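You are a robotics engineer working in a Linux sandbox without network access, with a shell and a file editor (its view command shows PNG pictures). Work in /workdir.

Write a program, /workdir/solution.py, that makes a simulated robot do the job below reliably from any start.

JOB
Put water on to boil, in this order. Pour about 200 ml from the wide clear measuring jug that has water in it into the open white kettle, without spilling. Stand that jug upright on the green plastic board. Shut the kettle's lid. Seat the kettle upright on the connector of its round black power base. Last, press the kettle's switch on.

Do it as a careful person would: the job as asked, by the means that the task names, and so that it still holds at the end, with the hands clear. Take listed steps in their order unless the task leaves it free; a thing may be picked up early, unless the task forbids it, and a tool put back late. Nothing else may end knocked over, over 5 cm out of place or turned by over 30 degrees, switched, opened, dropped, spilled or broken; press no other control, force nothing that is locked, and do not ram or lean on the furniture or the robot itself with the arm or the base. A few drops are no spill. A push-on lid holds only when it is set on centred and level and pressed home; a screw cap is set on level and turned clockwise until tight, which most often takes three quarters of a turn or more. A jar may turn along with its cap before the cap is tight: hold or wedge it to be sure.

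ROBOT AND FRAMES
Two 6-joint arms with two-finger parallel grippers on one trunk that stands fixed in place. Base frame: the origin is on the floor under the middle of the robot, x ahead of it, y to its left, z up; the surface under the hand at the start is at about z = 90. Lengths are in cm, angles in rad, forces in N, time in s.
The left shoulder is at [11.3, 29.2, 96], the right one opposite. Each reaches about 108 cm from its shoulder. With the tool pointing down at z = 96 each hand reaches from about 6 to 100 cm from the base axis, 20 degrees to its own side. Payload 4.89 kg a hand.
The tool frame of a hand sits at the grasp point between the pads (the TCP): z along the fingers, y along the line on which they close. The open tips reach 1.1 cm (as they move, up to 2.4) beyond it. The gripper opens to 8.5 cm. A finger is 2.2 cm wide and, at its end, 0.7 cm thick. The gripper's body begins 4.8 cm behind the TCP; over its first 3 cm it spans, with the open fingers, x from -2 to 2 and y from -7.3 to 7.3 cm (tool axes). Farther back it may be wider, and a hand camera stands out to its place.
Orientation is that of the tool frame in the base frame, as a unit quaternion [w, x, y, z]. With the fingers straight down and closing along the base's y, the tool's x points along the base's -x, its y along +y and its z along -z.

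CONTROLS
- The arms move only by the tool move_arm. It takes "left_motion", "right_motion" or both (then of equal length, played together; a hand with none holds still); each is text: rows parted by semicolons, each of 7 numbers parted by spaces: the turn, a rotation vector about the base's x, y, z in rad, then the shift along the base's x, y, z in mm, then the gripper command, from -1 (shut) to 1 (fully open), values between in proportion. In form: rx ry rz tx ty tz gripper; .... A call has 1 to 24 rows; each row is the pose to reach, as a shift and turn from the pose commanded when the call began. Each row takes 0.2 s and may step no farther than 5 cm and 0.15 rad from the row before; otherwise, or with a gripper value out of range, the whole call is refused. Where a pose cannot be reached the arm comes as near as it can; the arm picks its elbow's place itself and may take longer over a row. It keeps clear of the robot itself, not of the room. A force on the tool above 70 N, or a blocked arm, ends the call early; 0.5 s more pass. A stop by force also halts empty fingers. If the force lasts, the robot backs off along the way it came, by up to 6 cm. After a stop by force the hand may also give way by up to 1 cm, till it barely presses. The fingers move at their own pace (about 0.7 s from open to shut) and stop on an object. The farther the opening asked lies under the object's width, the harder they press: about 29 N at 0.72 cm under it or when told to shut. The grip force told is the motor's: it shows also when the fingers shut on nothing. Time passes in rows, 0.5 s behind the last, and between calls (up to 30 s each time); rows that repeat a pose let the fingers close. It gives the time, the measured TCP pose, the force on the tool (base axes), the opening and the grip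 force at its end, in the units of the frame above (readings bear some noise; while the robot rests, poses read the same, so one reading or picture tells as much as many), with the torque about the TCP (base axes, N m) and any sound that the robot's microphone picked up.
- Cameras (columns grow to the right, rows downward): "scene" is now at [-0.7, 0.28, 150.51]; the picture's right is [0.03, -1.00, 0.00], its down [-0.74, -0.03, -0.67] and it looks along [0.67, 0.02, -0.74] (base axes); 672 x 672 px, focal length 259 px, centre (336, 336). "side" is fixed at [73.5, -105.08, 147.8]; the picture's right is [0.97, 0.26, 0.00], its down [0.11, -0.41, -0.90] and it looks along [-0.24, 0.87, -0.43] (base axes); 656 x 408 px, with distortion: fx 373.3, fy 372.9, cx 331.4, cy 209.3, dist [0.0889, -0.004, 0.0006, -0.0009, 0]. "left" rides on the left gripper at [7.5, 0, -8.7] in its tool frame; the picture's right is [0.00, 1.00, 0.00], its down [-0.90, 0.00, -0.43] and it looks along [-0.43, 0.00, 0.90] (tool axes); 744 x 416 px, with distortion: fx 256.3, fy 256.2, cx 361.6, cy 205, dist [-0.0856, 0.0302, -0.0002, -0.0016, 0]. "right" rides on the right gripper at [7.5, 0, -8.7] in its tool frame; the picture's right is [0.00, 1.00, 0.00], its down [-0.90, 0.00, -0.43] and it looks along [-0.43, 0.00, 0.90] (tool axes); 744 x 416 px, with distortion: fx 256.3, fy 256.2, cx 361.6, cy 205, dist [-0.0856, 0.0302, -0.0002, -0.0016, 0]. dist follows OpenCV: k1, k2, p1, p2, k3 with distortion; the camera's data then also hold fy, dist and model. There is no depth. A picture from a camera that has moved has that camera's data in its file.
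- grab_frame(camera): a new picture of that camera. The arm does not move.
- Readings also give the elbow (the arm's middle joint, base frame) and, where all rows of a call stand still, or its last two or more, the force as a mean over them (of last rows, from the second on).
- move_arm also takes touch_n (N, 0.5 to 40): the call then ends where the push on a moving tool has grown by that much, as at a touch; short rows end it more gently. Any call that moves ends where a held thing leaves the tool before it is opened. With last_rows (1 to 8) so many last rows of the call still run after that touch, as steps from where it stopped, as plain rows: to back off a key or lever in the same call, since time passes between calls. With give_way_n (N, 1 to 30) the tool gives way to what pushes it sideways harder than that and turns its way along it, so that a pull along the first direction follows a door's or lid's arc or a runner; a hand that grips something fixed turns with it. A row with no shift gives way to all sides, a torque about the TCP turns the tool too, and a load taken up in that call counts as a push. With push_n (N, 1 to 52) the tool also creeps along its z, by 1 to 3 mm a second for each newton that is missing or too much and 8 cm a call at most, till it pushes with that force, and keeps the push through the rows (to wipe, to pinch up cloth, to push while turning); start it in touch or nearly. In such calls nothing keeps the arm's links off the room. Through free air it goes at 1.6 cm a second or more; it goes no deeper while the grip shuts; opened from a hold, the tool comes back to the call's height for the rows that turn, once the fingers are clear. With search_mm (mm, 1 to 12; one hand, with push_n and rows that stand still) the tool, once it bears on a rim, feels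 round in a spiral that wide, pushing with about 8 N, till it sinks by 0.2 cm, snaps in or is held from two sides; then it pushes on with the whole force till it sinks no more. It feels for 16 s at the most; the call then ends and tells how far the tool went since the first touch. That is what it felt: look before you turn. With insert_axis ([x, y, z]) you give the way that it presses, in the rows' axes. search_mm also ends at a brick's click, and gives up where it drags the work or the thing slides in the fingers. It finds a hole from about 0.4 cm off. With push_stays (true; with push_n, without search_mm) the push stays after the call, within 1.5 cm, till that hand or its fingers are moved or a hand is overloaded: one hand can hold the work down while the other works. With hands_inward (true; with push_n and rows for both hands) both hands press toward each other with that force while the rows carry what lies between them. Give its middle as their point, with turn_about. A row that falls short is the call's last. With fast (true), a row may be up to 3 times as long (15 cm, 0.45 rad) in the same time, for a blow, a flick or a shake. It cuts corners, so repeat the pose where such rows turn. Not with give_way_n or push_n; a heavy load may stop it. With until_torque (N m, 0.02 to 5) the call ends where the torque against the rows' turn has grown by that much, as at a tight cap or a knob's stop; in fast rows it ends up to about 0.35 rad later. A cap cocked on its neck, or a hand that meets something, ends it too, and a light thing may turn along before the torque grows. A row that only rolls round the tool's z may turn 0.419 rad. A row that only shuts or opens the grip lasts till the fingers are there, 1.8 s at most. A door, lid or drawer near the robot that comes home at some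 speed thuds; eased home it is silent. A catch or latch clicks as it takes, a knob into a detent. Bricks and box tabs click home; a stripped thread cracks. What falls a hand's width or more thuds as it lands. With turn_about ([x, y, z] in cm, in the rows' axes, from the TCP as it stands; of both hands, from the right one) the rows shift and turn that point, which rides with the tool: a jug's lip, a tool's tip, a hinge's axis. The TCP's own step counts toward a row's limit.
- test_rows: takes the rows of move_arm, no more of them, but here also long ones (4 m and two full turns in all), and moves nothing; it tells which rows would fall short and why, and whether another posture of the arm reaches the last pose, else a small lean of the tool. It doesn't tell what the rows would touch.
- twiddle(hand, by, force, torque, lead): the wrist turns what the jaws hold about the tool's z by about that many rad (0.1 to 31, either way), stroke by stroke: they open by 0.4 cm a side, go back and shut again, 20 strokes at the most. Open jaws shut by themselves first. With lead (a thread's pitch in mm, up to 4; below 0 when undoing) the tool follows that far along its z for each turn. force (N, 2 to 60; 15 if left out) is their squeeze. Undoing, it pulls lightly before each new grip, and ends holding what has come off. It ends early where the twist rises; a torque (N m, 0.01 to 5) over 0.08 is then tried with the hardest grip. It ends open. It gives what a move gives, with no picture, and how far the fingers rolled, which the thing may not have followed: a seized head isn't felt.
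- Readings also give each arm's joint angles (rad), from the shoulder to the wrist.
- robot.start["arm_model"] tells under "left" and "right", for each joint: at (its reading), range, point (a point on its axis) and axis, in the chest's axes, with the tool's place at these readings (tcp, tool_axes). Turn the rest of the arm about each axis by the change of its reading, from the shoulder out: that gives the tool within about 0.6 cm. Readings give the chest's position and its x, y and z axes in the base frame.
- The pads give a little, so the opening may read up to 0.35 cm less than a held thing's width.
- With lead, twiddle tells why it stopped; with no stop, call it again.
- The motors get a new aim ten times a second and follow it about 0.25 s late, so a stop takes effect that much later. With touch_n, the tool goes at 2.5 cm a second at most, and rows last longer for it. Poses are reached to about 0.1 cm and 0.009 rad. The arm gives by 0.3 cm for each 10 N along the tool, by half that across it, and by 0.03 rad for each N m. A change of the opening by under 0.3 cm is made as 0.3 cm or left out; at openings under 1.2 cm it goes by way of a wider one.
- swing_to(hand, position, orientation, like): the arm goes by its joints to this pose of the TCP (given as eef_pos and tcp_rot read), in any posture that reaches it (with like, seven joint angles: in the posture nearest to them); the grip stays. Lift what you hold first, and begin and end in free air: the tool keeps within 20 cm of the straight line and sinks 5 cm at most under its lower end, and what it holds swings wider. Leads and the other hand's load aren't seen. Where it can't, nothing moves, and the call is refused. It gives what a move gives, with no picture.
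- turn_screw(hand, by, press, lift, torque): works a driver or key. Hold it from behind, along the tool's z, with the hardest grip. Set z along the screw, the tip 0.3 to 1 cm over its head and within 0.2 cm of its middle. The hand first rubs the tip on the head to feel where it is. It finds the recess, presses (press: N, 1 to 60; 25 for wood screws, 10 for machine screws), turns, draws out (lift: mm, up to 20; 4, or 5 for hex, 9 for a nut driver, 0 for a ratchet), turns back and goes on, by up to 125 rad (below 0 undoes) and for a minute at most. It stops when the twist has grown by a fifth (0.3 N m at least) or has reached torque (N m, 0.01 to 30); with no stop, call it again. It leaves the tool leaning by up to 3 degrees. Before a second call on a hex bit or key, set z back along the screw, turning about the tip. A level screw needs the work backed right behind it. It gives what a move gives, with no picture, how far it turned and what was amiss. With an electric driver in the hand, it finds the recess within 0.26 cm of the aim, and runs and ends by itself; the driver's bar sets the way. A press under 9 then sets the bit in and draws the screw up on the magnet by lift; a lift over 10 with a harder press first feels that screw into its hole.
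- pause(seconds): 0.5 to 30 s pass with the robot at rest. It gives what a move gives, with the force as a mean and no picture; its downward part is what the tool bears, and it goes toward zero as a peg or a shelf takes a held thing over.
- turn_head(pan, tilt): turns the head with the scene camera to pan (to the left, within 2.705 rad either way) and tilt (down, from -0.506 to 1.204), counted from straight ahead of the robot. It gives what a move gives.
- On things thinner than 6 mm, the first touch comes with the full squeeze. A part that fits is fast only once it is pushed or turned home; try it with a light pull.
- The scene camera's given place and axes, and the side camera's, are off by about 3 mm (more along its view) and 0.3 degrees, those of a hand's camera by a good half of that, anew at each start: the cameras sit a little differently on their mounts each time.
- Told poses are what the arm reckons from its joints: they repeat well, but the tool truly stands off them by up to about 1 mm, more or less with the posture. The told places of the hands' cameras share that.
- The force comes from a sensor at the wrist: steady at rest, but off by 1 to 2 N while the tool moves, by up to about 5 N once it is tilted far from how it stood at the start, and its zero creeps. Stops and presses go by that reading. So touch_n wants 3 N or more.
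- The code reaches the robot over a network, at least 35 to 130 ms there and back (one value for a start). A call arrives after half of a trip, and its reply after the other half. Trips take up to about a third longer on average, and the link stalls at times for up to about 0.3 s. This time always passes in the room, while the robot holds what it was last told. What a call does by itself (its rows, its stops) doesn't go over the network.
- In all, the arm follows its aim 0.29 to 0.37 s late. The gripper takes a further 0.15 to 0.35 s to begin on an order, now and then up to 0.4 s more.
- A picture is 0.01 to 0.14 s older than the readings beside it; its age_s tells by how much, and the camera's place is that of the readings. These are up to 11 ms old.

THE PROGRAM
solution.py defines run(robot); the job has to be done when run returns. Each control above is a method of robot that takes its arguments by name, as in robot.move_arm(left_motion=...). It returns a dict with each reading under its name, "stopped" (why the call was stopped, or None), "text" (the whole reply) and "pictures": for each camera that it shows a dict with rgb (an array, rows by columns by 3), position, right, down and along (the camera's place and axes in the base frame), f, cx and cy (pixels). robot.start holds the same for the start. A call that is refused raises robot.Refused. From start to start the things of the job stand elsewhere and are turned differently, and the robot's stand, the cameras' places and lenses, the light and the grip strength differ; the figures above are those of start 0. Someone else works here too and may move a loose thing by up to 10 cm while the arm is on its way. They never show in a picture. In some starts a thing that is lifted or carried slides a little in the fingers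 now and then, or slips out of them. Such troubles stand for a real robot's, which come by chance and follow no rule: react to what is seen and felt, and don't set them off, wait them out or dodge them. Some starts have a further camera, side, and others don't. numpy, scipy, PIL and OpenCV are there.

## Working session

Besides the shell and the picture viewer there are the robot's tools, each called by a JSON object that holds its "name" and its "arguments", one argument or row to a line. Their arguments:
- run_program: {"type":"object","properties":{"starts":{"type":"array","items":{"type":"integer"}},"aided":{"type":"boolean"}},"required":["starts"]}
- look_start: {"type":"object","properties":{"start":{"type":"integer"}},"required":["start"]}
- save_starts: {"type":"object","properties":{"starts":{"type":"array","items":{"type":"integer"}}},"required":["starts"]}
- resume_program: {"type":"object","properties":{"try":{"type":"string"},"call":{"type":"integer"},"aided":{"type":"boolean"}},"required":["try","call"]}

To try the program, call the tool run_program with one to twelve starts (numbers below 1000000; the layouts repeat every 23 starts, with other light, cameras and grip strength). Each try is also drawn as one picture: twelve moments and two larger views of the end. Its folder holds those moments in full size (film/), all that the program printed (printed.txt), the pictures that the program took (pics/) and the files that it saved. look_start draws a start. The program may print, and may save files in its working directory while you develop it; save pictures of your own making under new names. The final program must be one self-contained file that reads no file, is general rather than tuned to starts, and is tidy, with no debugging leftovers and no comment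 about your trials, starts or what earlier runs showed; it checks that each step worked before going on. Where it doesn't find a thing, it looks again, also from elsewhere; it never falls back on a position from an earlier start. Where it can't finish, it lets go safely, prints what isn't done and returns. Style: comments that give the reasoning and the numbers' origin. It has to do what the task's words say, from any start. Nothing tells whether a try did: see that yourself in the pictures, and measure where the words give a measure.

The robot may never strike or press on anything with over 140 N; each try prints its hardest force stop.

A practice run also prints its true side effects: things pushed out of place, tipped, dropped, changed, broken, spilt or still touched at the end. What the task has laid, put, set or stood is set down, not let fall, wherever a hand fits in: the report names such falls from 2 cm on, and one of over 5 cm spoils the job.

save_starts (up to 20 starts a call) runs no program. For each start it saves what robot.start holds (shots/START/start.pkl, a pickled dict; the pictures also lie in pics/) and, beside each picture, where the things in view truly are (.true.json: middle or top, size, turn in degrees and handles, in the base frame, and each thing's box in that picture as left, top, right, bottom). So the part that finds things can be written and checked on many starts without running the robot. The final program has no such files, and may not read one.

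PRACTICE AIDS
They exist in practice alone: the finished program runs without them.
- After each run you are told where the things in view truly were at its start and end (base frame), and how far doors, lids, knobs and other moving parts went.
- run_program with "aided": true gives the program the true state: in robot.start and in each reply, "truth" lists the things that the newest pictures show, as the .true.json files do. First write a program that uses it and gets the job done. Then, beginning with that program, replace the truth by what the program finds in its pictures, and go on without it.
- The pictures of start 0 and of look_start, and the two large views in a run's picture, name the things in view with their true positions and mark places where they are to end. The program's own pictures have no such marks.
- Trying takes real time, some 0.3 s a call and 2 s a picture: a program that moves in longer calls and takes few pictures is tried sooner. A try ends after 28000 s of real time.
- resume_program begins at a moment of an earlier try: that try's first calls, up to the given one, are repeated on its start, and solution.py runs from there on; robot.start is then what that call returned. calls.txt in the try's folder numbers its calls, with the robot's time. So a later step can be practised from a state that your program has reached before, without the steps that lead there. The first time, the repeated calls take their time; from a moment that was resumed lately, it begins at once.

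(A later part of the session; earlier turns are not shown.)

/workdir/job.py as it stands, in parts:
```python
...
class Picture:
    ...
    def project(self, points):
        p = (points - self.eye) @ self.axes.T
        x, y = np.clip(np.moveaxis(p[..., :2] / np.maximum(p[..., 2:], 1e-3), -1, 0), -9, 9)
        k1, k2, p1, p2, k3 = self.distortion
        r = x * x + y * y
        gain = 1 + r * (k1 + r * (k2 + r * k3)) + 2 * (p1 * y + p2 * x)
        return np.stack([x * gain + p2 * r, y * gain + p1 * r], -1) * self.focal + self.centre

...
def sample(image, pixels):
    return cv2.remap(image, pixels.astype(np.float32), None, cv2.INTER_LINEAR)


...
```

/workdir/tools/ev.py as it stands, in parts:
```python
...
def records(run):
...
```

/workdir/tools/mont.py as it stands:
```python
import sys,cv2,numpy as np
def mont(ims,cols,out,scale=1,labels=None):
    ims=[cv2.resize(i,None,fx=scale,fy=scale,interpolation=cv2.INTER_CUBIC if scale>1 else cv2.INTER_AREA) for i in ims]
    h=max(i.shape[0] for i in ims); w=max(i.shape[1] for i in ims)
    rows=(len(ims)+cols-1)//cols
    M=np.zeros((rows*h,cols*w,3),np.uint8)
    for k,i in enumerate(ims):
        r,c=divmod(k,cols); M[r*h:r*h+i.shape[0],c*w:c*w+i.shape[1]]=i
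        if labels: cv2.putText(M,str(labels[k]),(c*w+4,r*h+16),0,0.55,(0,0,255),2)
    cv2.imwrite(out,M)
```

{"name": "run_program", "arguments": {
  "starts": [67,74,70,82,71,60,61,62,63,64,66,68],
  "aided": true
}}

```text
start 67: the program ran to its end; ended at 449 s after 169 calls; force stops 0; side effects: none; picture: runs/027_start67/film.png
truly, at the start (base frame, cm): measuring jug middle [41.5, -1.6, 97.2], turned 43.0 degrees; kettle middle [45.4, 42.5, 99.8], turned -18.0 degrees; plastic board middle [43.6, -33.6, 90.5], turned 90.0 degrees; kettle lid middle [47.5, 41.9, 115.6], turned to 81.8 degrees (shut 0.0, open 82.0); kettle base middle [96.1, 21.4, 91.1], turned -12.0 degrees; kettle switch middle [44.7, 32.6, 92.2], turned to 0.0 degrees (shut 0.0, open 14.0)
truly, at the end (base frame, cm): measuring jug middle [44.1, -32.1, 98.3], turned 74.0 degrees; kettle middle [93.6, 19.8, 101.4], turned -150.0 degrees; plastic board middle [43.6, -33.6, 90.5], turned 90.0 degrees; kettle lid middle [96.1, 21.1, 111.5], turned to -0.0 degrees (shut 0.0, open 82.0); kettle base middle [96.1, 21.4, 91.1], turned -12.0 degrees; kettle switch middle [86.8, 26.9, 92.9], turned to 14.0 degrees (shut 0.0, open 14.0)
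truly, parts that move: kettle lid turns from 0 (shut) to 82 (open) degrees: 81.8 at the start, -0 to 81.8 on the way, -0 at the end; kettle switch turns from 0 (shut) to 14 (open) degrees: 0 at the start, 0 to 14 on the way, 14 at the end; dial turns from 0 (shut) to 355 (open) degrees: 0 at the start, 0 to 0 on the way, 0 at the end; top drawer slides from 0 (shut) to 420 (open) mm: 0 at the start, 0 to 0 on the way, 0 at the end; blender speed dial turns from 0 (shut) to 120 (open) degrees: 0 at the start, 0 to 0 on the way, 0 at the end; kitchen scale tare button slides from 0 (shut) to 2 (open) mm: -0 at the start, -0 to -0 on the way, -0 at the end; blender drive turns from 0 (shut) to 180 (open) degrees: 0 at the start, 0 to 0 on the way, 0 at the end; second drawer slides from 0 (shut) to 420 (open) mm: 0 at the start, 0 to 0 on the way, 0 at the end
Going on from a new look: the jug has slid in the fingers.
Poured about 192 of 246 ml.
Going on from a new look: the jug has slid in the fingers.
Going on from a new look: the kettle has slid in the fingers.
The kettle is on.
cpu 174 wall 2815

start 74: the program ran to its end; ended at 546 s after 216 calls; force stops 0; side effects: none; picture: runs/027_start74/film.png
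truly, at the start (base frame, cm): measuring jug middle [41.0, -15.0, 97.2], turned 171.0 degrees; kettle middle [46.5, 23.4, 99.8], turned -36.0 degrees; plastic board middle [46.1, -46.1, 90.5], turned -92.0 degrees; kettle lid middle [48.3, 22.2, 115.6], turned to 81.9 degrees (shut 0.0, open 82.0); kettle base middle [98.9, 15.8, 91.1], turned 173.0 degrees; kettle switch middle [42.8, 14.2, 92.2], turned to 0.0 degrees (shut 0.0, open 14.0)
truly, at the end (base frame, cm): measuring jug middle [46.4, -44.7, 98.3], turned 75.0 degrees; kettle middle [96.2, 14.2, 101.4], turned -149.0 degrees; plastic board middle [46.1, -46.1, 90.5], turned -92.0 degrees; kettle lid middle [98.6, 15.5, 111.5], turned to -0.0 degrees (shut 0.0, open 82.0); kettle base middle [98.9, 15.8, 91.1], turned 173.0 degrees; kettle switch middle [89.3, 21.2, 92.9], turned to 14.0 degrees (shut 0.0, open 14.0)
truly, parts that move: kettle lid turns from 0 (shut) to 82 (open) degrees: 81.9 at the start, -0 to 81.9 on the way, -0 at the end; kettle switch turns from 0 (shut) to 14 (open) degrees: 0 at the start, 0 to 14 on the way, 14 at the end; top drawer slides from 0 (shut) to 420 (open) mm: 0 at the start, 0 to 0 on the way, 0 at the end; blender speed dial turns from 0 (shut) to 120 (open) degrees: 0 at the start, 0 to 0 on the way, 0 at the end; dial turns from 0 (shut) to 355 (open) degrees: 0 at the start, 0 to 0 on the way, 0 at the end; kitchen scale tare button slides from 0 (shut) to 2 (open) mm: -0 at the start, -0 to -0 on the way, -0 at the end; blender drive turns from 0 (shut) to 180 (open) degrees: 0 at the start, 0 to 0 on the way, 0 at the end; second drawer slides from 0 (shut) to 420 (open) mm: 0 at the start, 0 to 0 on the way, 0 at the end
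Going on from a new look: the jug has slid in the fingers.
Going on from a new look: the jug has slid in the fingers.
Poured about 194 of 250 ml.
Going on from a new look: the jug has slid in the fingers.
Going on from a new look: the kettle has slid in the fingers.
Going on from a new look: the kettle has slid in the fingers.
The kettle is on.
cpu 200 wall 3187

start 70: the program ran to its end; ended at 302 s after 120 calls; force stops 0; side effects: none; picture: runs/027_start70/film.png
truly, at the start (base frame, cm): measuring jug middle [42.9, 1.3, 97.2], turned -33.0 degrees; kettle middle [47.7, 24.7, 99.8], turned 94.0 degrees; plastic board middle [44.3, -34.1, 90.5], turned -91.0 degrees; kettle lid middle [47.5, 26.9, 115.6], turned to 81.8 degrees (shut 0.0, open 82.0); kettle base middle [97.3, 11.8, 91.1], turned -172.0 degrees; kettle switch middle [57.2, 27.8, 92.2], turned to 0.0 degrees (shut 0.0, open 14.0)
truly, at the end (base frame, cm): measuring jug middle [45.3, -33.3, 98.3], turned 45.0 degrees; kettle middle [94.3, 11.3, 101.4], turned -170.0 degrees; plastic board middle [44.3, -34.1, 90.5], turned -91.0 degrees; kettle lid middle [97.0, 11.7, 111.5], turned to -0.0 degrees (shut 0.0, open 82.0); kettle base middle [97.3, 11.8, 91.1], turned -172.0 degrees; kettle switch middle [90.3, 20.3, 92.9], turned to 14.0 degrees (shut 0.0, open 14.0)
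truly, parts that move: kettle lid turns from 0 (shut) to 82 (open) degrees: 81.8 at the start, -0 to 81.8 on the way, -0 at the end; kettle switch turns from 0 (shut) to 14 (open) degrees: 0 at the start, 0 to 14 on the way, 14 at the end; top drawer slides from 0 (shut) to 420 (open) mm: 0 at the start, 0 to 0 on the way, 0 at the end; dial turns from 0 (shut) to 355 (open) degrees: 0 at the start, 0 to 0 on the way, 0 at the end; second drawer slides from 0 (shut) to 420 (open) mm: 0 at the start, 0 to 0 on the way, 0 at the end; blender speed dial turns from 0 (shut) to 120 (open) degrees: 0 at the start, 0 to 0 on the way, 0 at the end; kitchen scale tare button slides from 0 (shut) to 2 (open) mm: -0 at the start, -0 to -0 on the way, -0 at the end; blender drive turns from 0 (shut) to 180 (open) degrees: 0 at the start, 0 to 0 on the way, 0 at the end
Poured about 204 of 244 ml.
The kettle is on.
cpu 74 wall 2285

start 82: the program ran to its end; ended at 365 s after 133 calls; force stops 0; side effects: none; picture: runs/027_start82/film.png
truly, at the start (base frame, cm): measuring jug middle [50.6, -5.2, 97.2], turned 1.0 degrees; kettle middle [42.2, 17.4, 99.8], turned -99.0 degrees; plastic board middle [48.8, -36.0, 90.5], turned -90.0 degrees; kettle lid middle [41.9, 15.2, 115.6], turned to 81.8 degrees (shut 0.0, open 82.0); kettle base middle [98.2, 17.7, 91.5], turned 100.0 degrees; kettle switch middle [32.3, 16.5, 92.2], turned to 0.0 degrees (shut 0.0, open 14.0)
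truly, at the end (base frame, cm): measuring jug middle [48.6, -34.2, 98.3], turned 90.0 degrees; kettle middle [96.2, 15.7, 102.1], turned -164.0 degrees; plastic board middle [48.8, -36.0, 90.5], turned -90.0 degrees; kettle lid middle [99.4, 15.7, 112.1], turned to -0.0 degrees (shut 0.0, open 82.0); kettle base middle [98.4, 17.5, 91.5], turned 100.0 degrees; kettle switch middle [91.0, 24.9, 94.5], turned to 14.0 degrees (shut 0.0, open 14.0)
truly, parts that move: kettle lid turns from 0 (shut) to 82 (open) degrees: 81.8 at the start, -0 to 81.9 on the way, -0 at the end; kettle switch turns from 0 (shut) to 14 (open) degrees: 0 at the start, 0 to 14 on the way, 14 at the end; dial turns from 0 (shut) to 355 (open) degrees: 0 at the start, 0 to 0 on the way, 0 at the end; top drawer slides from 0 (shut) to 420 (open) mm: 0 at the start, 0 to 0 on the way, 0 at the end; blender speed dial turns from 0 (shut) to 120 (open) degrees: 0 at the start, 0 to 0 on the way, 0 at the end; kitchen scale tare button slides from 0 (shut) to 2 (open) mm: -0 at the start, -0 to -0 on the way, -0 at the end; second drawer slides from 0 (shut) to 420 (open) mm: 0 at the start, 0 to 0 on the way, 0 at the end
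Poured about 200 of 240 ml.
The kettle is on.
cpu 115 wall 2575

start 71: the program ran to its end; ended at 453 s after 158 calls; force stops 0; side effects: none; picture: runs/027_start71/film.png
truly, at the start (base frame, cm): measuring jug middle [39.9, 8.7, 97.2], turned -150.0 degrees; kettle middle [44.3, 38.0, 99.8], turned -98.0 degrees; plastic board middle [43.8, -36.0, 90.5], turned -90.0 degrees; kettle lid middle [44.1, 35.8, 115.6], turned to 81.8 degrees (shut 0.0, open 82.0); kettle base middle [93.6, 4.2, 91.1], turned 86.0 degrees; kettle switch middle [34.4, 36.9, 92.2], turned to 0.0 degrees (shut 0.0, open 14.0)
truly, at the end (base frame, cm): measuring jug middle [43.5, -34.3, 98.3], turned 105.0 degrees; kettle middle [90.6, 3.8, 101.4], turned -170.0 degrees; plastic board middle [43.8, -36.0, 90.5], turned -90.0 degrees; kettle lid middle [93.4, 4.2, 111.5], turned to -0.0 degrees (shut 0.0, open 82.0); kettle base middle [93.6, 4.2, 91.1], turned 86.0 degrees; kettle switch middle [86.7, 12.8, 92.9], turned to 13.5 degrees (shut 0.0, open 14.0)
truly, parts that move: kettle lid turns from 0 (shut) to 82 (open) degrees: 81.8 at the start, -0 to 81.8 on the way, -0 at the end; kettle switch turns from 0 (shut) to 14 (open) degrees: 0 at the start, 0 to 14 on the way, 13.5 at the end; spray bottle trigger turns from 0 (shut) to 20 (open) degrees: -0 at the start, -0 to -0 on the way, -0 at the end; dial turns from 0 (shut) to 355 (open) degrees: 0 at the start, 0 to 0 on the way, 0 at the end; kitchen scale tare button slides from 0 (shut) to 2 (open) mm: -0 at the start, -0 to -0 on the way, -0 at the end; blender speed dial turns from 0 (shut) to 120 (open) degrees: 0 at the start, 0 to 0 on the way, 0 at the end; blender drive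 turns from 0 (shut) to 180 (open) degrees: 0 at the start, 0 to 0 on the way, 0 at the end; top drawer slides from 0 (shut) to 420 (open) mm: 0 at the start, 0 to 0 on the way, 0 at the end
Going on from a new look: the jug has slid in the fingers.
Poured about 200 of 262 ml.
The kettle is on.
cpu 191 wall 2847

start 60: the program ran to its end; ended at 334 s after 144 calls; force stops 0; side effects: none; picture: runs/027_start60/film.png
truly, at the start (base frame, cm): measuring jug middle [45.3, -0.9, 97.2], turned -87.0 degrees; kettle middle [52.4, 22.5, 99.8], turned -5.0 degrees; plastic board middle [50.4, -34.3, 90.5], turned 99.0 degrees; kettle lid middle [54.6, 22.4, 115.6], turned to 81.8 degrees (shut 0.0, open 82.0); kettle base middle [103.3, 17.6, 91.1], turned -145.0 degrees; kettle switch middle [54.0, 12.7, 92.2], turned to 0.0 degrees (shut 0.0, open 14.0)
truly, at the end (base frame, cm): measuring jug middle [48.1, -30.1, 98.3], turned 151.0 degrees; kettle middle [100.1, 17.1, 101.4], turned -170.0 degrees; plastic board middle [50.4, -34.3, 90.5], turned 99.0 degrees; kettle lid middle [102.9, 17.5, 111.5], turned to -0.0 degrees (shut 0.0, open 82.0); kettle base middle [103.3, 17.6, 91.1], turned -145.0 degrees; kettle switch middle [96.1, 26.0, 92.9], turned to 14.0 degrees (shut 0.0, open 14.0)
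truly, parts that move: kettle lid turns from 0 (shut) to 82 (open) degrees: 81.8 at the start, -0 to 81.8 on the way, -0 at the end; kettle switch turns from 0 (shut) to 14 (open) degrees: 0 at the start, 0 to 14 on the way, 14 at the end; top drawer slides from 0 (shut) to 420 (open) mm: 0 at the start, 0 to 0 on the way, 0 at the end; dial turns from 0 (shut) to 355 (open) degrees: 0 at the start, 0 to 0 on the way, 0 at the end; blender speed dial turns from 0 (shut) to 120 (open) degrees: 0 at the start, 0 to 0 on the way, 0 at the end; kitchen scale tare button slides from 0 (shut) to 2 (open) mm: -0 at the start, -0 to -0 on the way, -0 at the end
Poured about 202 of 282 ml.
Going on from a new look: the kettle has been moved.
The kettle is on.
cpu 81 wall 2210

start 61: the program ran to its end; ended at 560 s after 198 calls; force stops 0; side effects: none; picture: runs/027_start61/film.png
truly, at the start (base frame, cm): measuring jug middle [43.7, -9.6, 97.2], turned -79.0 degrees; kettle middle [44.8, 31.9, 99.8], turned -84.0 degrees; plastic board middle [48.8, -41.0, 90.5], turned -90.0 degrees; kettle lid middle [45.1, 29.7, 115.6], turned to 81.8 degrees (shut 0.0, open 82.0); kettle base middle [92.2, 6.4, 91.1], turned -4.0 degrees; kettle switch middle [35.4, 28.5, 92.2], turned to 0.0 degrees (shut 0.0, open 14.0)
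truly, at the end (base frame, cm): measuring jug middle [49.4, -39.6, 98.3], turned 61.0 degrees; kettle middle [89.1, 6.4, 101.4], turned -180.0 degrees; plastic board middle [48.8, -41.0, 90.5], turned -90.0 degrees; kettle lid middle [91.9, 6.3, 111.5], turned to -0.0 degrees (shut 0.0, open 82.0); kettle base middle [92.2, 6.4, 91.1], turned -4.0 degrees; kettle switch middle [86.7, 15.9, 92.9], turned to 14.0 degrees (shut 0.0, open 14.0)
truly, parts that move: kettle lid turns from 0 (shut) to 82 (open) degrees: 81.8 at the start, -0 to 82 on the way, -0 at the end; kettle switch turns from 0 (shut) to 14 (open) degrees: 0 at the start, 0 to 14 on the way, 14 at the end; dial turns from 0 (shut) to 355 (open) degrees: 0 at the start, 0 to 0 on the way, 0 at the end; top drawer slides from 0 (shut) to 420 (open) mm: 0 at the start, 0 to 0 on the way, 0 at the end; blender speed dial turns from 0 (shut) to 120 (open) degrees: 0 at the start, 0 to 0 on the way, 0 at the end; kitchen scale tare button slides from 0 (shut) to 2 (open) mm: -0 at the start, -0 to -0 on the way, -0 at the end; blender drive turns from 0 (shut) to 180 (open) degrees: 0 at the start, 0 to 0 on the way, 0 at the end; second drawer slides from 0 (shut) to 420 (open) mm: 0 at the start, 0 to 0 on the way, 0 at the end
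Going on from a new look: the jug has slid in the fingers.
Going on from a new look: the jug has slid in the fingers.
Poured about 186 of 242 ml.
The kettle is on.
cpu 245 wall 2736

start 62: the program ran to its end; ended at 378 s after 151 calls; force stops 0; side effects: none; picture: runs/027_start62/film.png
truly, at the start (base frame, cm): measuring jug middle [45.9, -12.0, 97.2], turned 95.0 degrees; kettle middle [43.5, 23.2, 99.8], turned -167.0 degrees; plastic board middle [46.2, -43.3, 90.5], turned -83.0 degrees; kettle lid middle [41.4, 22.6, 115.6], turned to 81.9 degrees (shut 0.0, open 82.0); kettle base middle [94.9, 1.1, 91.5], turned -108.0 degrees; kettle switch middle [39.0, 32.0, 92.2], turned to 0.0 degrees (shut 0.0, open 14.0)
truly, at the end (base frame, cm): measuring jug middle [46.4, -41.8, 98.3], turned 76.0 degrees; kettle middle [91.6, 1.2, 101.6], turned 178.0 degrees; plastic board middle [46.2, -43.3, 90.5], turned -83.0 degrees; kettle lid middle [94.0, 0.9, 111.8], turned to -0.0 degrees (shut 0.0, open 82.0); kettle base middle [94.7, 0.9, 91.4], turned -108.0 degrees; kettle switch middle [89.8, 10.9, 93.1], turned to 14.0 degrees (shut 0.0, open 14.0)
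truly, parts that move: kettle lid turns from 0 (shut) to 82 (open) degrees: 81.9 at the start, -0 to 81.9 on the way, -0 at the end; kettle switch turns from 0 (shut) to 14 (open) degrees: 0 at the start, 0 to 14 on the way, 14 at the end; top drawer slides from 0 (shut) to 420 (open) mm: 0 at the start, 0 to 0 on the way, 0 at the end; dial turns from 0 (shut) to 355 (open) degrees: 0 at the start, 0 to 0 on the way, 0 at the end; blender speed dial turns from 0 (shut) to 120 (open) degrees: 0 at the start, 0 to 0 on the way, 0 at the end; second drawer slides from 0 (shut) to 420 (open) mm: 0 at the start, 0 to 0 on the way, 0 at the end; blender drive turns from 0 (shut) to 180 (open) degrees: 0 at the start, 0 to 0 on the way, 0 at the end
Poured about 210 of 264 ml.
The kettle is on.
cpu 105 wall 2552

start 63: the program ran to its end; ended at 365 s after 137 calls; force stops 0; side effects: none; picture: runs/027_start63/film.png
truly, at the start (base frame, cm): measuring jug middle [37.2, -6.4, 97.2], turned 173.0 degrees; kettle middle [43.9, 20.9, 99.8], turned -122.0 degrees; plastic board middle [43.8, -36.0, 90.5], turned -90.0 degrees; kettle lid middle [42.8, 19.0, 115.6], turned to 81.9 degrees (shut 0.0, open 82.0); kettle base middle [90.5, 7.4, 91.1], turned -44.0 degrees; kettle switch middle [34.4, 24.0, 92.2], turned to 0.0 degrees (shut 0.0, open 14.0)
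truly, at the end (base frame, cm): measuring jug middle [44.5, -34.9, 98.3], turned 60.0 degrees; kettle middle [87.7, 6.5, 101.4], turned -160.0 degrees; plastic board middle [43.8, -36.0, 90.5], turned -90.0 degrees; kettle lid middle [90.3, 7.4, 111.5], turned to -0.0 degrees (shut 0.0, open 82.0); kettle base middle [90.5, 7.4, 91.1], turned -44.0 degrees; kettle switch middle [82.2, 14.7, 92.9], turned to 14.0 degrees (shut 0.0, open 14.0)
truly, parts that move: kettle lid turns from 0 (shut) to 82 (open) degrees: 81.9 at the start, -0 to 81.9 on the way, -0 at the end; kettle switch turns from 0 (shut) to 14 (open) degrees: 0 at the start, 0 to 14 on the way, 14 at the end; top drawer slides from 0 (shut) to 420 (open) mm: 0 at the start, 0 to 0 on the way, 0 at the end; dial turns from 0 (shut) to 355 (open) degrees: 0 at the start, 0 to 0 on the way, 0 at the end; blender speed dial turns from 0 (shut) to 120 (open) degrees: 0 at the start, 0 to 0 on the way, 0 at the end; blender drive turns from 0 (shut) to 180 (open) degrees: 0 at the start, 0 to 0 on the way, 0 at the end; second drawer slides from 0 (shut) to 420 (open) mm: 0 at the start, 0 to 0 on the way, 0 at the end
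Poured about 194 of 244 ml.
The kettle is on.
cpu 117 wall 2662

start 64: the program ran to its end; ended at 443 s after 180 calls; force stops 0; side effects: none; picture: runs/027_start64/film.png
truly, at the start (base frame, cm): measuring jug middle [44.1, -8.0, 97.2], turned -165.0 degrees; kettle middle [45.4, 22.3, 99.8], turned 1.0 degrees; plastic board middle [48.8, -41.0, 90.5], turned -90.0 degrees; kettle lid middle [47.6, 22.4, 115.6], turned to 81.8 degrees (shut 0.0, open 82.0); kettle base middle [95.5, 3.7, 91.1], turned 163.0 degrees; kettle switch middle [47.9, 12.7, 92.2], turned to 0.0 degrees (shut 0.0, open 14.0)
truly, at the end (base frame, cm): measuring jug middle [48.0, -39.6, 98.3], turned 134.0 degrees; kettle middle [91.6, 4.4, 101.8], turned -180.0 degrees; plastic board middle [48.8, -41.0, 90.5], turned -90.0 degrees; kettle lid middle [93.8, 4.9, 112.0], turned to -0.0 degrees (shut 0.0, open 82.0); kettle base middle [95.5, 3.7, 91.1], turned 163.0 degrees; kettle switch middle [89.8, 13.4, 92.6], turned to 14.0 degrees (shut 0.0, open 14.0)
truly, parts that move: kettle lid turns from 0 (shut) to 82 (open) degrees: 81.8 at the start, -0 to 81.8 on the way, -0 at the end; kettle switch turns from 0 (shut) to 14 (open) degrees: 0 at the start, 0 to 14 on the way, 14 at the end; top drawer slides from 0 (shut) to 420 (open) mm: 0 at the start, 0 to 0 on the way, 0 at the end; dial turns from 0 (shut) to 355 (open) degrees: 0 at the start, 0 to 0 on the way, 0 at the end; blender speed dial turns from 0 (shut) to 120 (open) degrees: 0 at the start, 0 to 0 on the way, 0 at the end; kitchen scale tare button slides from 0 (shut) to 2 (open) mm: -0 at the start, -0 to -0 on the way, -0 at the end
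Going on from a new look: the jug has slid in the fingers.
Poured about 204 of 272 ml.
Going on from a new look: the left arm cannot reach there.
Going on from a new look: the left arm cannot reach there.
Going on from a new look: the left arm cannot reach there.
Going on from a new look: the left arm cannot reach there.
Going on from a new look: the left arm cannot reach there.
Going on from a new look: the kettle has slid in the fingers.
The kettle is on.
cpu 141 wall 2718

start 66: the program ran to its end; ended at 337 s after 138 calls; force stops 0; side effects: none; picture: runs/027_start66/film.png
truly, at the start (base frame, cm): measuring jug middle [41.2, 16.6, 97.2], turned 122.0 degrees; kettle middle [46.1, 41.9, 99.8], turned 112.0 degrees; plastic board middle [48.8, -31.0, 90.5], turned -90.0 degrees; kettle lid middle [45.3, 43.9, 115.6], turned to 81.8 degrees (shut 0.0, open 82.0); kettle base middle [97.6, 26.3, 91.1], turned 96.0 degrees; kettle switch middle [54.2, 47.7, 92.2], turned to 0.0 degrees (shut 0.0, open 14.0)
truly, at the end (base frame, cm): measuring jug middle [50.0, -29.8, 98.3], turned 45.0 degrees; kettle middle [94.7, 25.2, 101.4], turned -160.0 degrees; plastic board middle [48.8, -31.0, 90.5], turned -90.0 degrees; kettle lid middle [97.3, 26.1, 111.5], turned to -0.0 degrees (shut 0.0, open 82.0); kettle base middle [97.6, 26.3, 91.1], turned 96.0 degrees; kettle switch middle [89.2, 33.4, 92.9], turned to 14.0 degrees (shut 0.0, open 14.0)
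truly, parts that move: kettle lid turns from 0 (shut) to 82 (open) degrees: 81.8 at the start, -0 to 81.9 on the way, -0 at the end; kettle switch turns from 0 (shut) to 14 (open) degrees: 0 at the start, 0 to 14 on the way, 14 at the end; dial turns from 0 (shut) to 355 (open) degrees: 0 at the start, 0 to 0 on the way, 0 at the end; blender speed dial turns from 0 (shut) to 120 (open) degrees: 0 at the start, 0 to 0 on the way, 0 at the end; top drawer slides from 0 (shut) to 420 (open) mm: 0 at the start, 0 to 0 on the way, 0 at the end; second drawer slides from 0 (shut) to 420 (open) mm: 0 at the start, 0 to 0 on the way, 0 at the end; kitchen scale tare button slides from 0 (shut) to 2 (open) mm: -0 at the start, -0 to -0 on the way, -0 at the end; blender drive turns from 0 (shut) to 180 (open) degrees: 0 at the start, 0 to 0 on the way, 0 at the end
Poured about 214 of 296 ml.
Going on from a new look: the kettle has slid in the fingers.
The kettle is on.
cpu 96 wall 2403

start 68: the program ran to its end; ended at 330 s after 131 calls; force stops 0; side effects: none; picture: runs/027_start68/film.png
truly, at the start (base frame, cm): measuring jug middle [44.9, -0.1, 97.2], turned 133.0 degrees; kettle middle [45.6, 41.2, 99.8], turned 128.0 degrees; plastic board middle [48.8, -36.0, 90.5], turned -90.0 degrees; kettle lid middle [44.2, 42.8, 115.6], turned to 81.8 degrees (shut 0.0, open 82.0); kettle base middle [96.8, 11.4, 91.1], turned -73.0 degrees; kettle switch middle [51.6, 49.0, 92.2], turned to 0.0 degrees (shut 0.0, open 14.0)
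truly, at the end (base frame, cm): measuring jug middle [48.0, -34.6, 98.3], turned 135.0 degrees; kettle middle [93.9, 10.8, 101.4], turned -170.0 degrees; plastic board middle [48.8, -36.0, 90.5], turned -90.0 degrees; kettle lid middle [96.6, 11.3, 111.5], turned to -0.0 degrees (shut 0.0, open 82.0); kettle base middle [96.8, 11.4, 91.1], turned -73.0 degrees; kettle switch middle [89.9, 19.8, 92.9], turned to 14.0 degrees (shut 0.0, open 14.0)
truly, parts that move: kettle lid turns from 0 (shut) to 82 (open) degrees: 81.8 at the start, -0 to 81.8 on the way, -0 at the end; kettle switch turns from 0 (shut) to 14 (open) degrees: 0 at the start, 0 to 14 on the way, 14 at the end; dial turns from 0 (shut) to 355 (open) degrees: 0 at the start, 0 to 0 on the way, 0 at the end; top drawer slides from 0 (shut) to 420 (open) mm: 0 at the start, 0 to 0 on the way, 0 at the end; blender speed dial turns from 0 (shut) to 120 (open) degrees: 0 at the start, 0 to 0 on the way, 0 at the end; kitchen scale tare button slides from 0 (shut) to 2 (open) mm: -0 at the start, -0 to -0 on the way, -0 at the end; blender drive turns from 0 (shut) to 180 (open) degrees: 0 at the start, 0 to 0 on the way, 0 at the end
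Poured about 194 of 254 ml.
The kettle is on.
cpu 86 wall 2298
```

```bash
cd /workdir; grep -v "^   \[" runs/027_start64/log.txt | sed -n '/seat_kettle/,$p' | cut -c1-200; grep "^   \[" runs/027_start64/log.txt | tail -8 | cut -c1-200; grep -h ODD runs/027*/log.txt | cut -c1-200 | head -20
```

```text
[88] t=218.6 ===== seat_kettle
[91] t=224.1   spot power base seat_kettle/locate 1 [95.7  3.6 89.9] y0 t1.0 err [ 0.15 -0.15] ev 27
[95] t=235.9   spot power base look_at_base/locate 1 [95.7  3.8 89.9] y0 t1.0 err [0.21 0.09] ev 26
[98] t=246.4   spot kettle look_closely/locate 2 [42.4 22.6 90. ] y4 t0.0 err [0.07 0.39 0.  ] [0.  0.  2.7] ev 38
[98] t=246.4 take left the kettle 70 cam -1.0
[102] t=257.7   spot kettle take/locate 1 [42.3 22.1 90. ] y1 t0.0 err [-0.04 -0.11  0.  ] [ 0.   0.  -0.6] ev 27
Going on from a new look: the left arm cannot reach there.
[105] t=265.4   spot kettle look_closely/locate 2 [42.5 22.7 90. ] y4 t0.0 err [0.17 0.47 0.  ] [0. 0. 3.] ev 29
[105] t=265.4 take left the kettle 70 cam -1.0
[108] t=270.3   spot kettle take/locate 1 [42.3 22.1 90. ] y0 t0.0 err [-0.   -0.13  0.  ] [ 0.   0.  -0.8] ev 26
Going on from a new look: the left arm cannot reach there.
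[111] t=277.9   spot kettle look_closely/locate 2 [42.5 22.7 90. ] y4 t0.0 err [0.16 0.47 0.  ] [0.  0.  3.2] ev 29
[111] t=277.9 take left the kettle 70 cam -1.0
[114] t=283.2   spot kettle take/locate 1 [42.3 22.1 90. ] y1 t0.0 err [-0.05 -0.13  0.  ] [ 0.   0.  -0.7] ev 26
Going on from a new look: the left arm cannot reach there.
[117] t=291.4   spot kettle look_closely/locate 2 [42.5 22.7 90. ] y4 t0.0 err [0.18 0.48 0.  ] [0. 0. 3.] ev 29
[117] t=291.4 take left the kettle 70 cam -1.0
[120] t=297.1   spot kettle take/locate 1 [42.3 22.1 90. ] y0 t0.0 err [-0.01 -0.11  0.  ] [ 0.   0.  -0.8] ev 26
Going on from a new look: the left arm cannot reach there.
[123] t=305.2   spot kettle look_closely/locate 2 [42.5 22.7 90. ] y5 t0.0 err [0.17 0.46 0.  ] [0.  0.  3.5] ev 28
[123] t=305.2 take left the kettle 67 cam -1.0
[126] t=310.9   spot kettle take/locate 1 [42.3 22.1 90. ] y1 t0.0 err [-0.03 -0.11  0.  ] [ 0.   0.  -0.7] ev 28
Going on from a new look: the left arm cannot reach there.
[129] t=321.1   spot kettle look_closely/locate 2 [42.4 22.7 90. ] y-3 t0.0 err [0.14 0.47 0.  ] [ 0.  0. -4.] ev 29
[129] t=321.1 take left the kettle 73 cam 1.0
[132] t=330.2   spot kettle take/locate 1 [42.5 22.2 90. ] y-3 t0.0 err [ 0.15 -0.04  0.  ] [ 0.   0.  -4.4] ev 15
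[138] t=341.6   hold [42.4 22.3 93. ] y-4 t0.6 err [0.07 0.05 0.12] [ 0.4  0.4 -1.7] grip [ 7.67 16.14] 73.4 2.37
[138] t=341.6 carry to None [46.13 22.28 93.  ] -30 route 8 z 93.0
[140] t=345.2   hold [46.  22.5 93.2] y-30 t0.6 err [-0.03  0.09  0.17] [ 0.3  0.6 -1.8] grip [ 7.69 16.08] 73.7 2.37
[142] t=350.8 let go [46.  22.4 90.2] y-30 t0.6 err [-0.06  0.07  0.2 ] [ 0.2  0.5 -1.9] [0.4, 0.8, -8.8]
[145] t=354.6   spot kettle lower/locate 1 [46.1 22.2 90. ] y-32 t0.0 err [0.15 0.03 0.  ] [ 0.   0.  -3.8] ev 14
[148] t=358.7   spot kettle look_closely/locate 2 [46.1 22.7 90. ] y-31 t0.0 err [-0.05  0.46  0.  ] [ 0.   0.  -3.4] ev 35
[148] t=358.7 take left the kettle 67 cam -1.0
[151] t=366.7   spot kettle take/locate 1 [45.9 22.2 90. ] y-28 t0.0 err [-0.   -0.09  0.  ] [ 0.   0.  -0.4] ev 35
[157] t=378.2   hold [45.8 22.2 92.9] y-28 t0.2 err [ 0.01 -0.04  0.01] [-0.1  0.2 -0.2] grip [ 7.94 16.23] 67.5 2.37
[157] t=378.2 carry to None [95.7   3.76 94.51] 170 route 32 z 104.0
[159] t=381.8   hold [ 48.5  19.3 103.9] y-61 t3.0 err [-0.03 -0.09 -0.12] [0.  0.1 0.1] grip [ 8.06 16.39] 64.5 2.37
[161] t=385.6   hold [ 63.7   7.3 104.5] y-107 t0.4 err [-0.08  0.04 -0.06] [ 0.4 -0.1  0.1] grip [ 8.12 16.4 ] 64.4 2.37
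[163] t=389.7   hold [ 81.9   4.  104.4] y-151 t0.4 err [-0.17 -0.1  -0.14] [-0.4  0.1  0.4] grip [ 8.19 16.36] 64.2 2.37
[165] t=393.1   hold [94.7  4.  93.5] y170 t3.6 err [-0.44 -0.06 -0.11] [-0.5  1.3  0.1] grip [ 8.33 16.76] 61.2 2.37
Going on from a new look: the kettle has slid in the fingers.
[165] t=393.1 carry to None [95.7   3.76 94.51] 180 route 5 z 95.0
[167] t=402.9   hold [95.8  3.5 94.7] y180 t0.8 err [-0.44  0.15 -0.09] [0.7 1.  0.2] grip [ 8.34 16.73] 60.7 2.37
[169] t=408.4 let go [95.9  3.8 92.2] y-180 t0.9 err [-0.47 -0.02 -0.09] [-0.1  0.9  0.3] [-0.9, -1.7, -4.9]
[172] t=414.3   spot kettle lower/locate 1 [95.6  3.8 91.9] y-179 t4.5 err [-0.32  0.33 -0.26] [ 1.8 -0.2  0.6] ev 28
[172] t=414.3 ===== press_switch
[175] t=421.7   spot kettle press_switch/begin_poke 1 [95.6  3.7 92. ] y-179 t5.1 err [-0.3   0.4  -0.14] [2.6 0.1 0.6] ev 20
[175] t=421.7 poke left z [ 0.25 -0.43 -0.87] x [-0.92  0.17 -0.35]
The kettle is on.
[179] t=437.9 ===== withdraw
   [74] t=191.2 stopped in row 17 (left hand): the force on the tool changed by as muc [] [43.52, -35.06, 103.97] [0.3, -1.1, -0.6]
   [85] t=215.6 None ['heard: click'] [43.49, 22.24, 120.17] [0.7, 0.7, 0.1]
   [142] t=350.8 stopped in row 14 (left hand): the force on the tool changed by as muc [] [52.91, 18.56, 106.21] [0.4, 0.8, -8.8]
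   [169] t=408.4 stopped in row 13 (left hand): the force on the tool changed by as muc [] [87.28, 3.8, 108.81] [-0.9, -1.7, -4.9]
   [177] t=432.9 stopped in row 22 (left hand): the force on the tool changed by as muc ['heard: click'] [89.87, 13.92, 95.36] [0.2, -1.2, 2.5]
```

{"name": "look_start", "arguments": {
  "start": 7
}}

```text
start 7: the simulator could not run this start; take another
```

```bash
cd /workdir; cat tools/pm.py tools/ev.py; python tools/ev.py 027_start64 | sed -n '/^9[0-9]/p;/^1[67][0-9]/p' | head -30
```

```text
"""pm.py run cols scale gamma idx..."""
import sys,glob; sys.path[:0]=['/workdir/tools']
from mont import *
run,cols,scale,gamma=sys.argv[1],int(sys.argv[2]),float(sys.argv[3]),float(sys.argv[4])
ims=[];lab=[]
for a in sys.argv[5:]:
    r,n=a.split(':') if ':' in a else (run,a)
    f=glob.glob(f'/workdir/runs/{r}*/pics/{int(n):03d}_*.png')[0]
    im=cv2.imread(f); ims.append((255*(im/255)**gamma).astype(np.uint8)); lab.append(a)
mont(ims,cols,'/workdir/viz/m1.png',scale,lab)
import sys,glob,json; sys.path[:0]=['/workdir/tools','/workdir']
from vis import *; from cam import loadpic
def records(run):
    run=glob.glob(f'/workdir/runs/{run}*')[0]
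    meta=json.load(open(run+'/meta.json')); files=sorted((f for f in glob.glob(run+'/pics/*.png') if not f.split('/')[-1].startswith('000')),key=lambda f:int(f.split('/')[-1].split('_')[0]))
    files=files[-len(meta):]
    out=[]
    for m,f in zip(meta,files):
        assert f.endswith(m['camera']+'.png'),(f,m['camera'])
        p=Picture(loadpic(f),screens(m['r'])); m['file']=f; m['at']={k:np.array(v) for k,v in m['at'].items()}
        if m['grip'] is not None: m['grip']=np.array(m['grip'])
        out.append((p,m))
    return out
def perr(A,P):
    D=np.linalg.inv(P)@A; return np.r_[D[:3,3],np.degrees(Rotation.from_matrix(D[:3,:3]).as_rotvec())].round(2)
if __name__=='__main__':
    for k,(p,m) in enumerate(records(sys.argv[1])): print(k,m['n'],m['file'].split('/')[-1],m['by'],m['held'])
```

```bash
cd /workdir; python tools/ev.py 027_start64 | grep "base\|seat\|lower\|switch"
```

```text
32 77 096_left.png ['attempt', 'stand_jug_on_board', 'set_down', 'lower'] None
37 91 112_left.png ['attempt', 'seat_kettle', 'locate', 'look_from'] None
38 95 117_left.png ['run', 'attempt', 'seat_kettle', 'look_at_base'] None
39 97 119_left.png ['seat_kettle', 'fetch', 'look_closely', 'look_from'] None
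40 98 120_scene.png ['attempt', 'seat_kettle', 'fetch', 'look_closely'] None
41 102 124_left.png ['attempt', 'seat_kettle', 'fetch', 'take'] None
42 104 127_left.png ['seat_kettle', 'fetch', 'look_closely', 'look_from'] None
43 105 128_scene.png ['attempt', 'seat_kettle', 'fetch', 'look_closely'] None
44 108 131_left.png ['attempt', 'seat_kettle', 'fetch', 'take'] None
45 110 133_left.png ['seat_kettle', 'fetch', 'look_closely', 'look_from'] None
46 111 134_scene.png ['attempt', 'seat_kettle', 'fetch', 'look_closely'] None
47 114 137_left.png ['attempt', 'seat_kettle', 'fetch', 'take'] None
48 116 139_left.png ['seat_kettle', 'fetch', 'look_closely', 'look_from'] None
49 117 140_scene.png ['attempt', 'seat_kettle', 'fetch', 'look_closely'] None
50 120 143_left.png ['attempt', 'seat_kettle', 'fetch', 'take'] None
51 122 145_left.png ['seat_kettle', 'fetch', 'look_closely', 'look_from'] None
52 123 146_scene.png ['attempt', 'seat_kettle', 'fetch', 'look_closely'] None
53 126 149_left.png ['attempt', 'seat_kettle', 'fetch', 'take'] None
54 128 151_left.png ['seat_kettle', 'fetch', 'look_closely', 'look_from'] None
55 129 152_scene.png ['attempt', 'seat_kettle', 'fetch', 'look_closely'] None
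56 132 155_left.png ['attempt', 'seat_kettle', 'fetch', 'take'] None
57 135 158_left.png ['attempt', 'seat_kettle', 'fetch', 'take'] None
58 138 162_left.png ['seat_kettle', 'fetch', 'take', 'check_hold'] the kettle
60 145 169_left.png ['seat_kettle', 'fetch', 'set_down', 'lower'] None
61 147 172_left.png ['seat_kettle', 'fetch', 'look_closely', 'look_from'] None
62 148 173_scene.png ['attempt', 'seat_kettle', 'fetch', 'look_closely'] None
63 151 176_left.png ['attempt', 'seat_kettle', 'fetch', 'take'] None
64 154 179_left.png ['attempt', 'seat_kettle', 'fetch', 'take'] None
65 157 183_left.png ['seat_kettle', 'fetch', 'take', 'check_hold'] the kettle
66 159 185_left.png ['attempt', 'seat_kettle', 'carry', 'check_hold'] the kettle
67 161 187_left.png ['attempt', 'seat_kettle', 'carry', 'check_hold'] the kettle
68 163 189_left.png ['attempt', 'seat_kettle', 'carry', 'check_hold'] the kettle
69 165 191_left.png ['attempt', 'seat_kettle', 'carry', 'check_hold'] the kettle
70 167 194_left.png ['attempt', 'seat_kettle', 'carry', 'check_hold'] the kettle
71 172 199_left.png ['run', 'attempt', 'seat_kettle', 'lower'] None
72 175 202_left.png ['run', 'attempt', 'press_switch', 'begin_poke'] None
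```

```bash
cd /workdir; python tools/pm.py 027_start64 2 1.1 0.6 112 117 194 199
```

```text
(no output)
```

View /workdir/viz/m1.png

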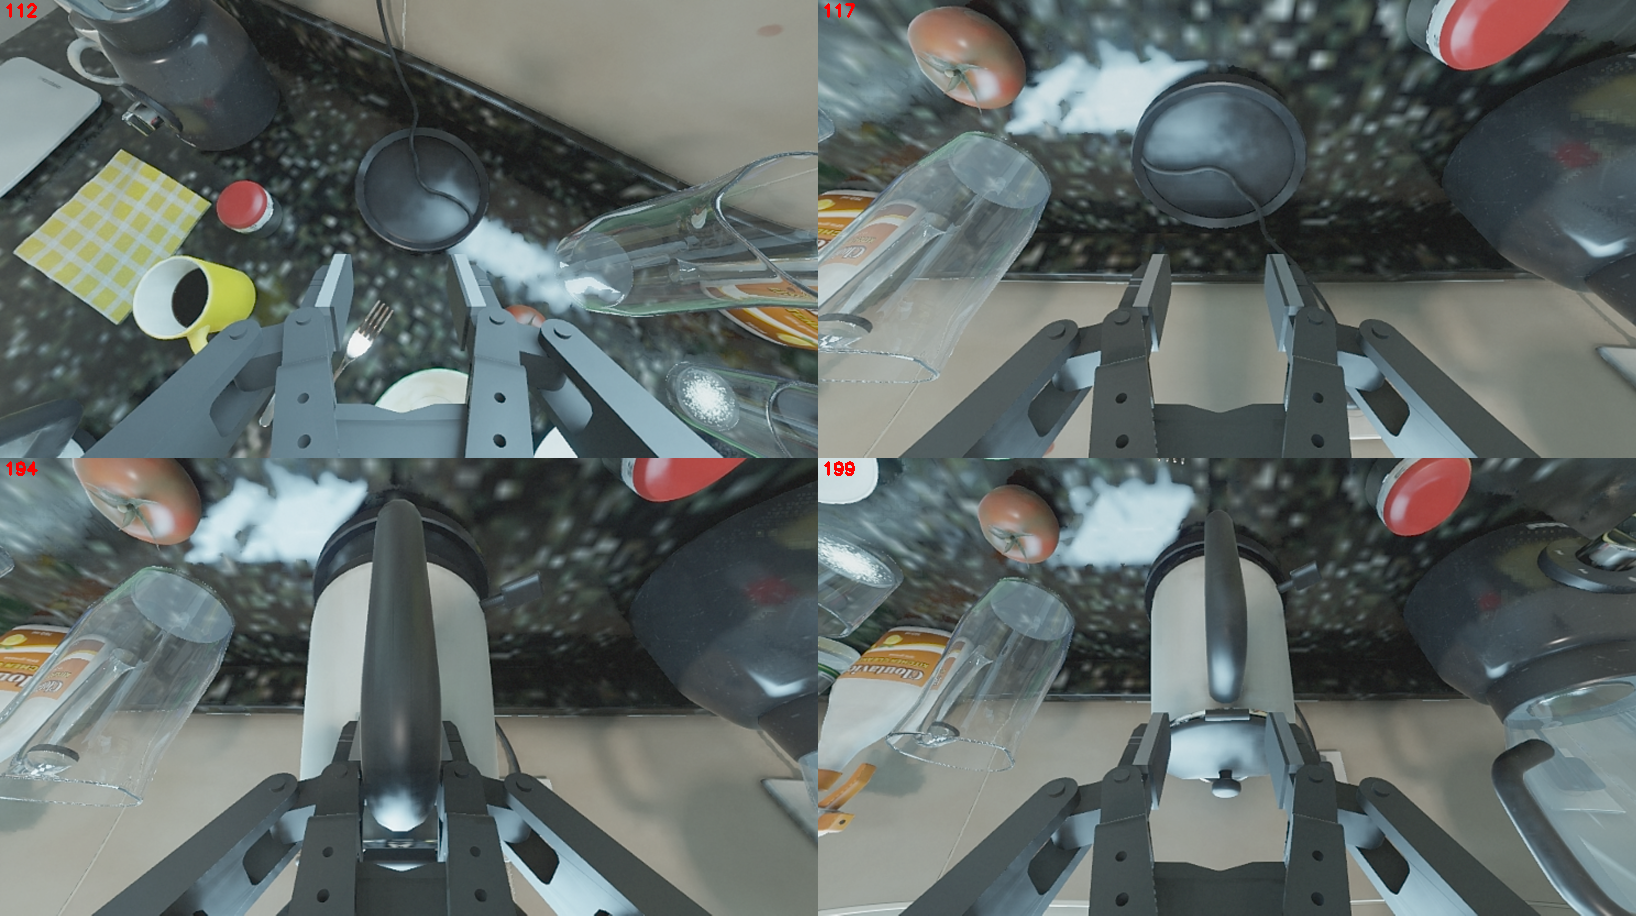

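```bash
cd /workdir; cat > tools/cord.py <<'E'
from ev import *
def top(p,c,z=91.9,half=16,k=14):
    a=np.arange(-half,half,1/k); X,Y=np.meshgrid(-a,-a,indexing='ij'); G=np.dstack([c[0]+X,c[1]+Y,X*0+z])
    return sample(p.rgb,p.project(G))
if __name__=='__main__':
    ims=[];lab=[]
    for run in sys.argv[1:]:
        R=[(p,m) for p,m in records(run) if m['by'][-1]=='look_at_base' or m['by'][-3:-1]==['seat_kettle','locate']]
        for p,m in R[-2:]:
            t=m['T']['kettle base']; im=top(p,t['centre']); ims.append((255*(im[:,:,::-1]/255)**.55).astype(np.uint8)); lab.append(f"{run} {t.get('yaw')}")
    mont(ims,4,'/workdir/viz/m1.png',1,lab)
E
cd tools; python cord.py 026_start46 026_start49 026_start57 027_start82 027_start64 027_start62
```

```text
(no output)
```

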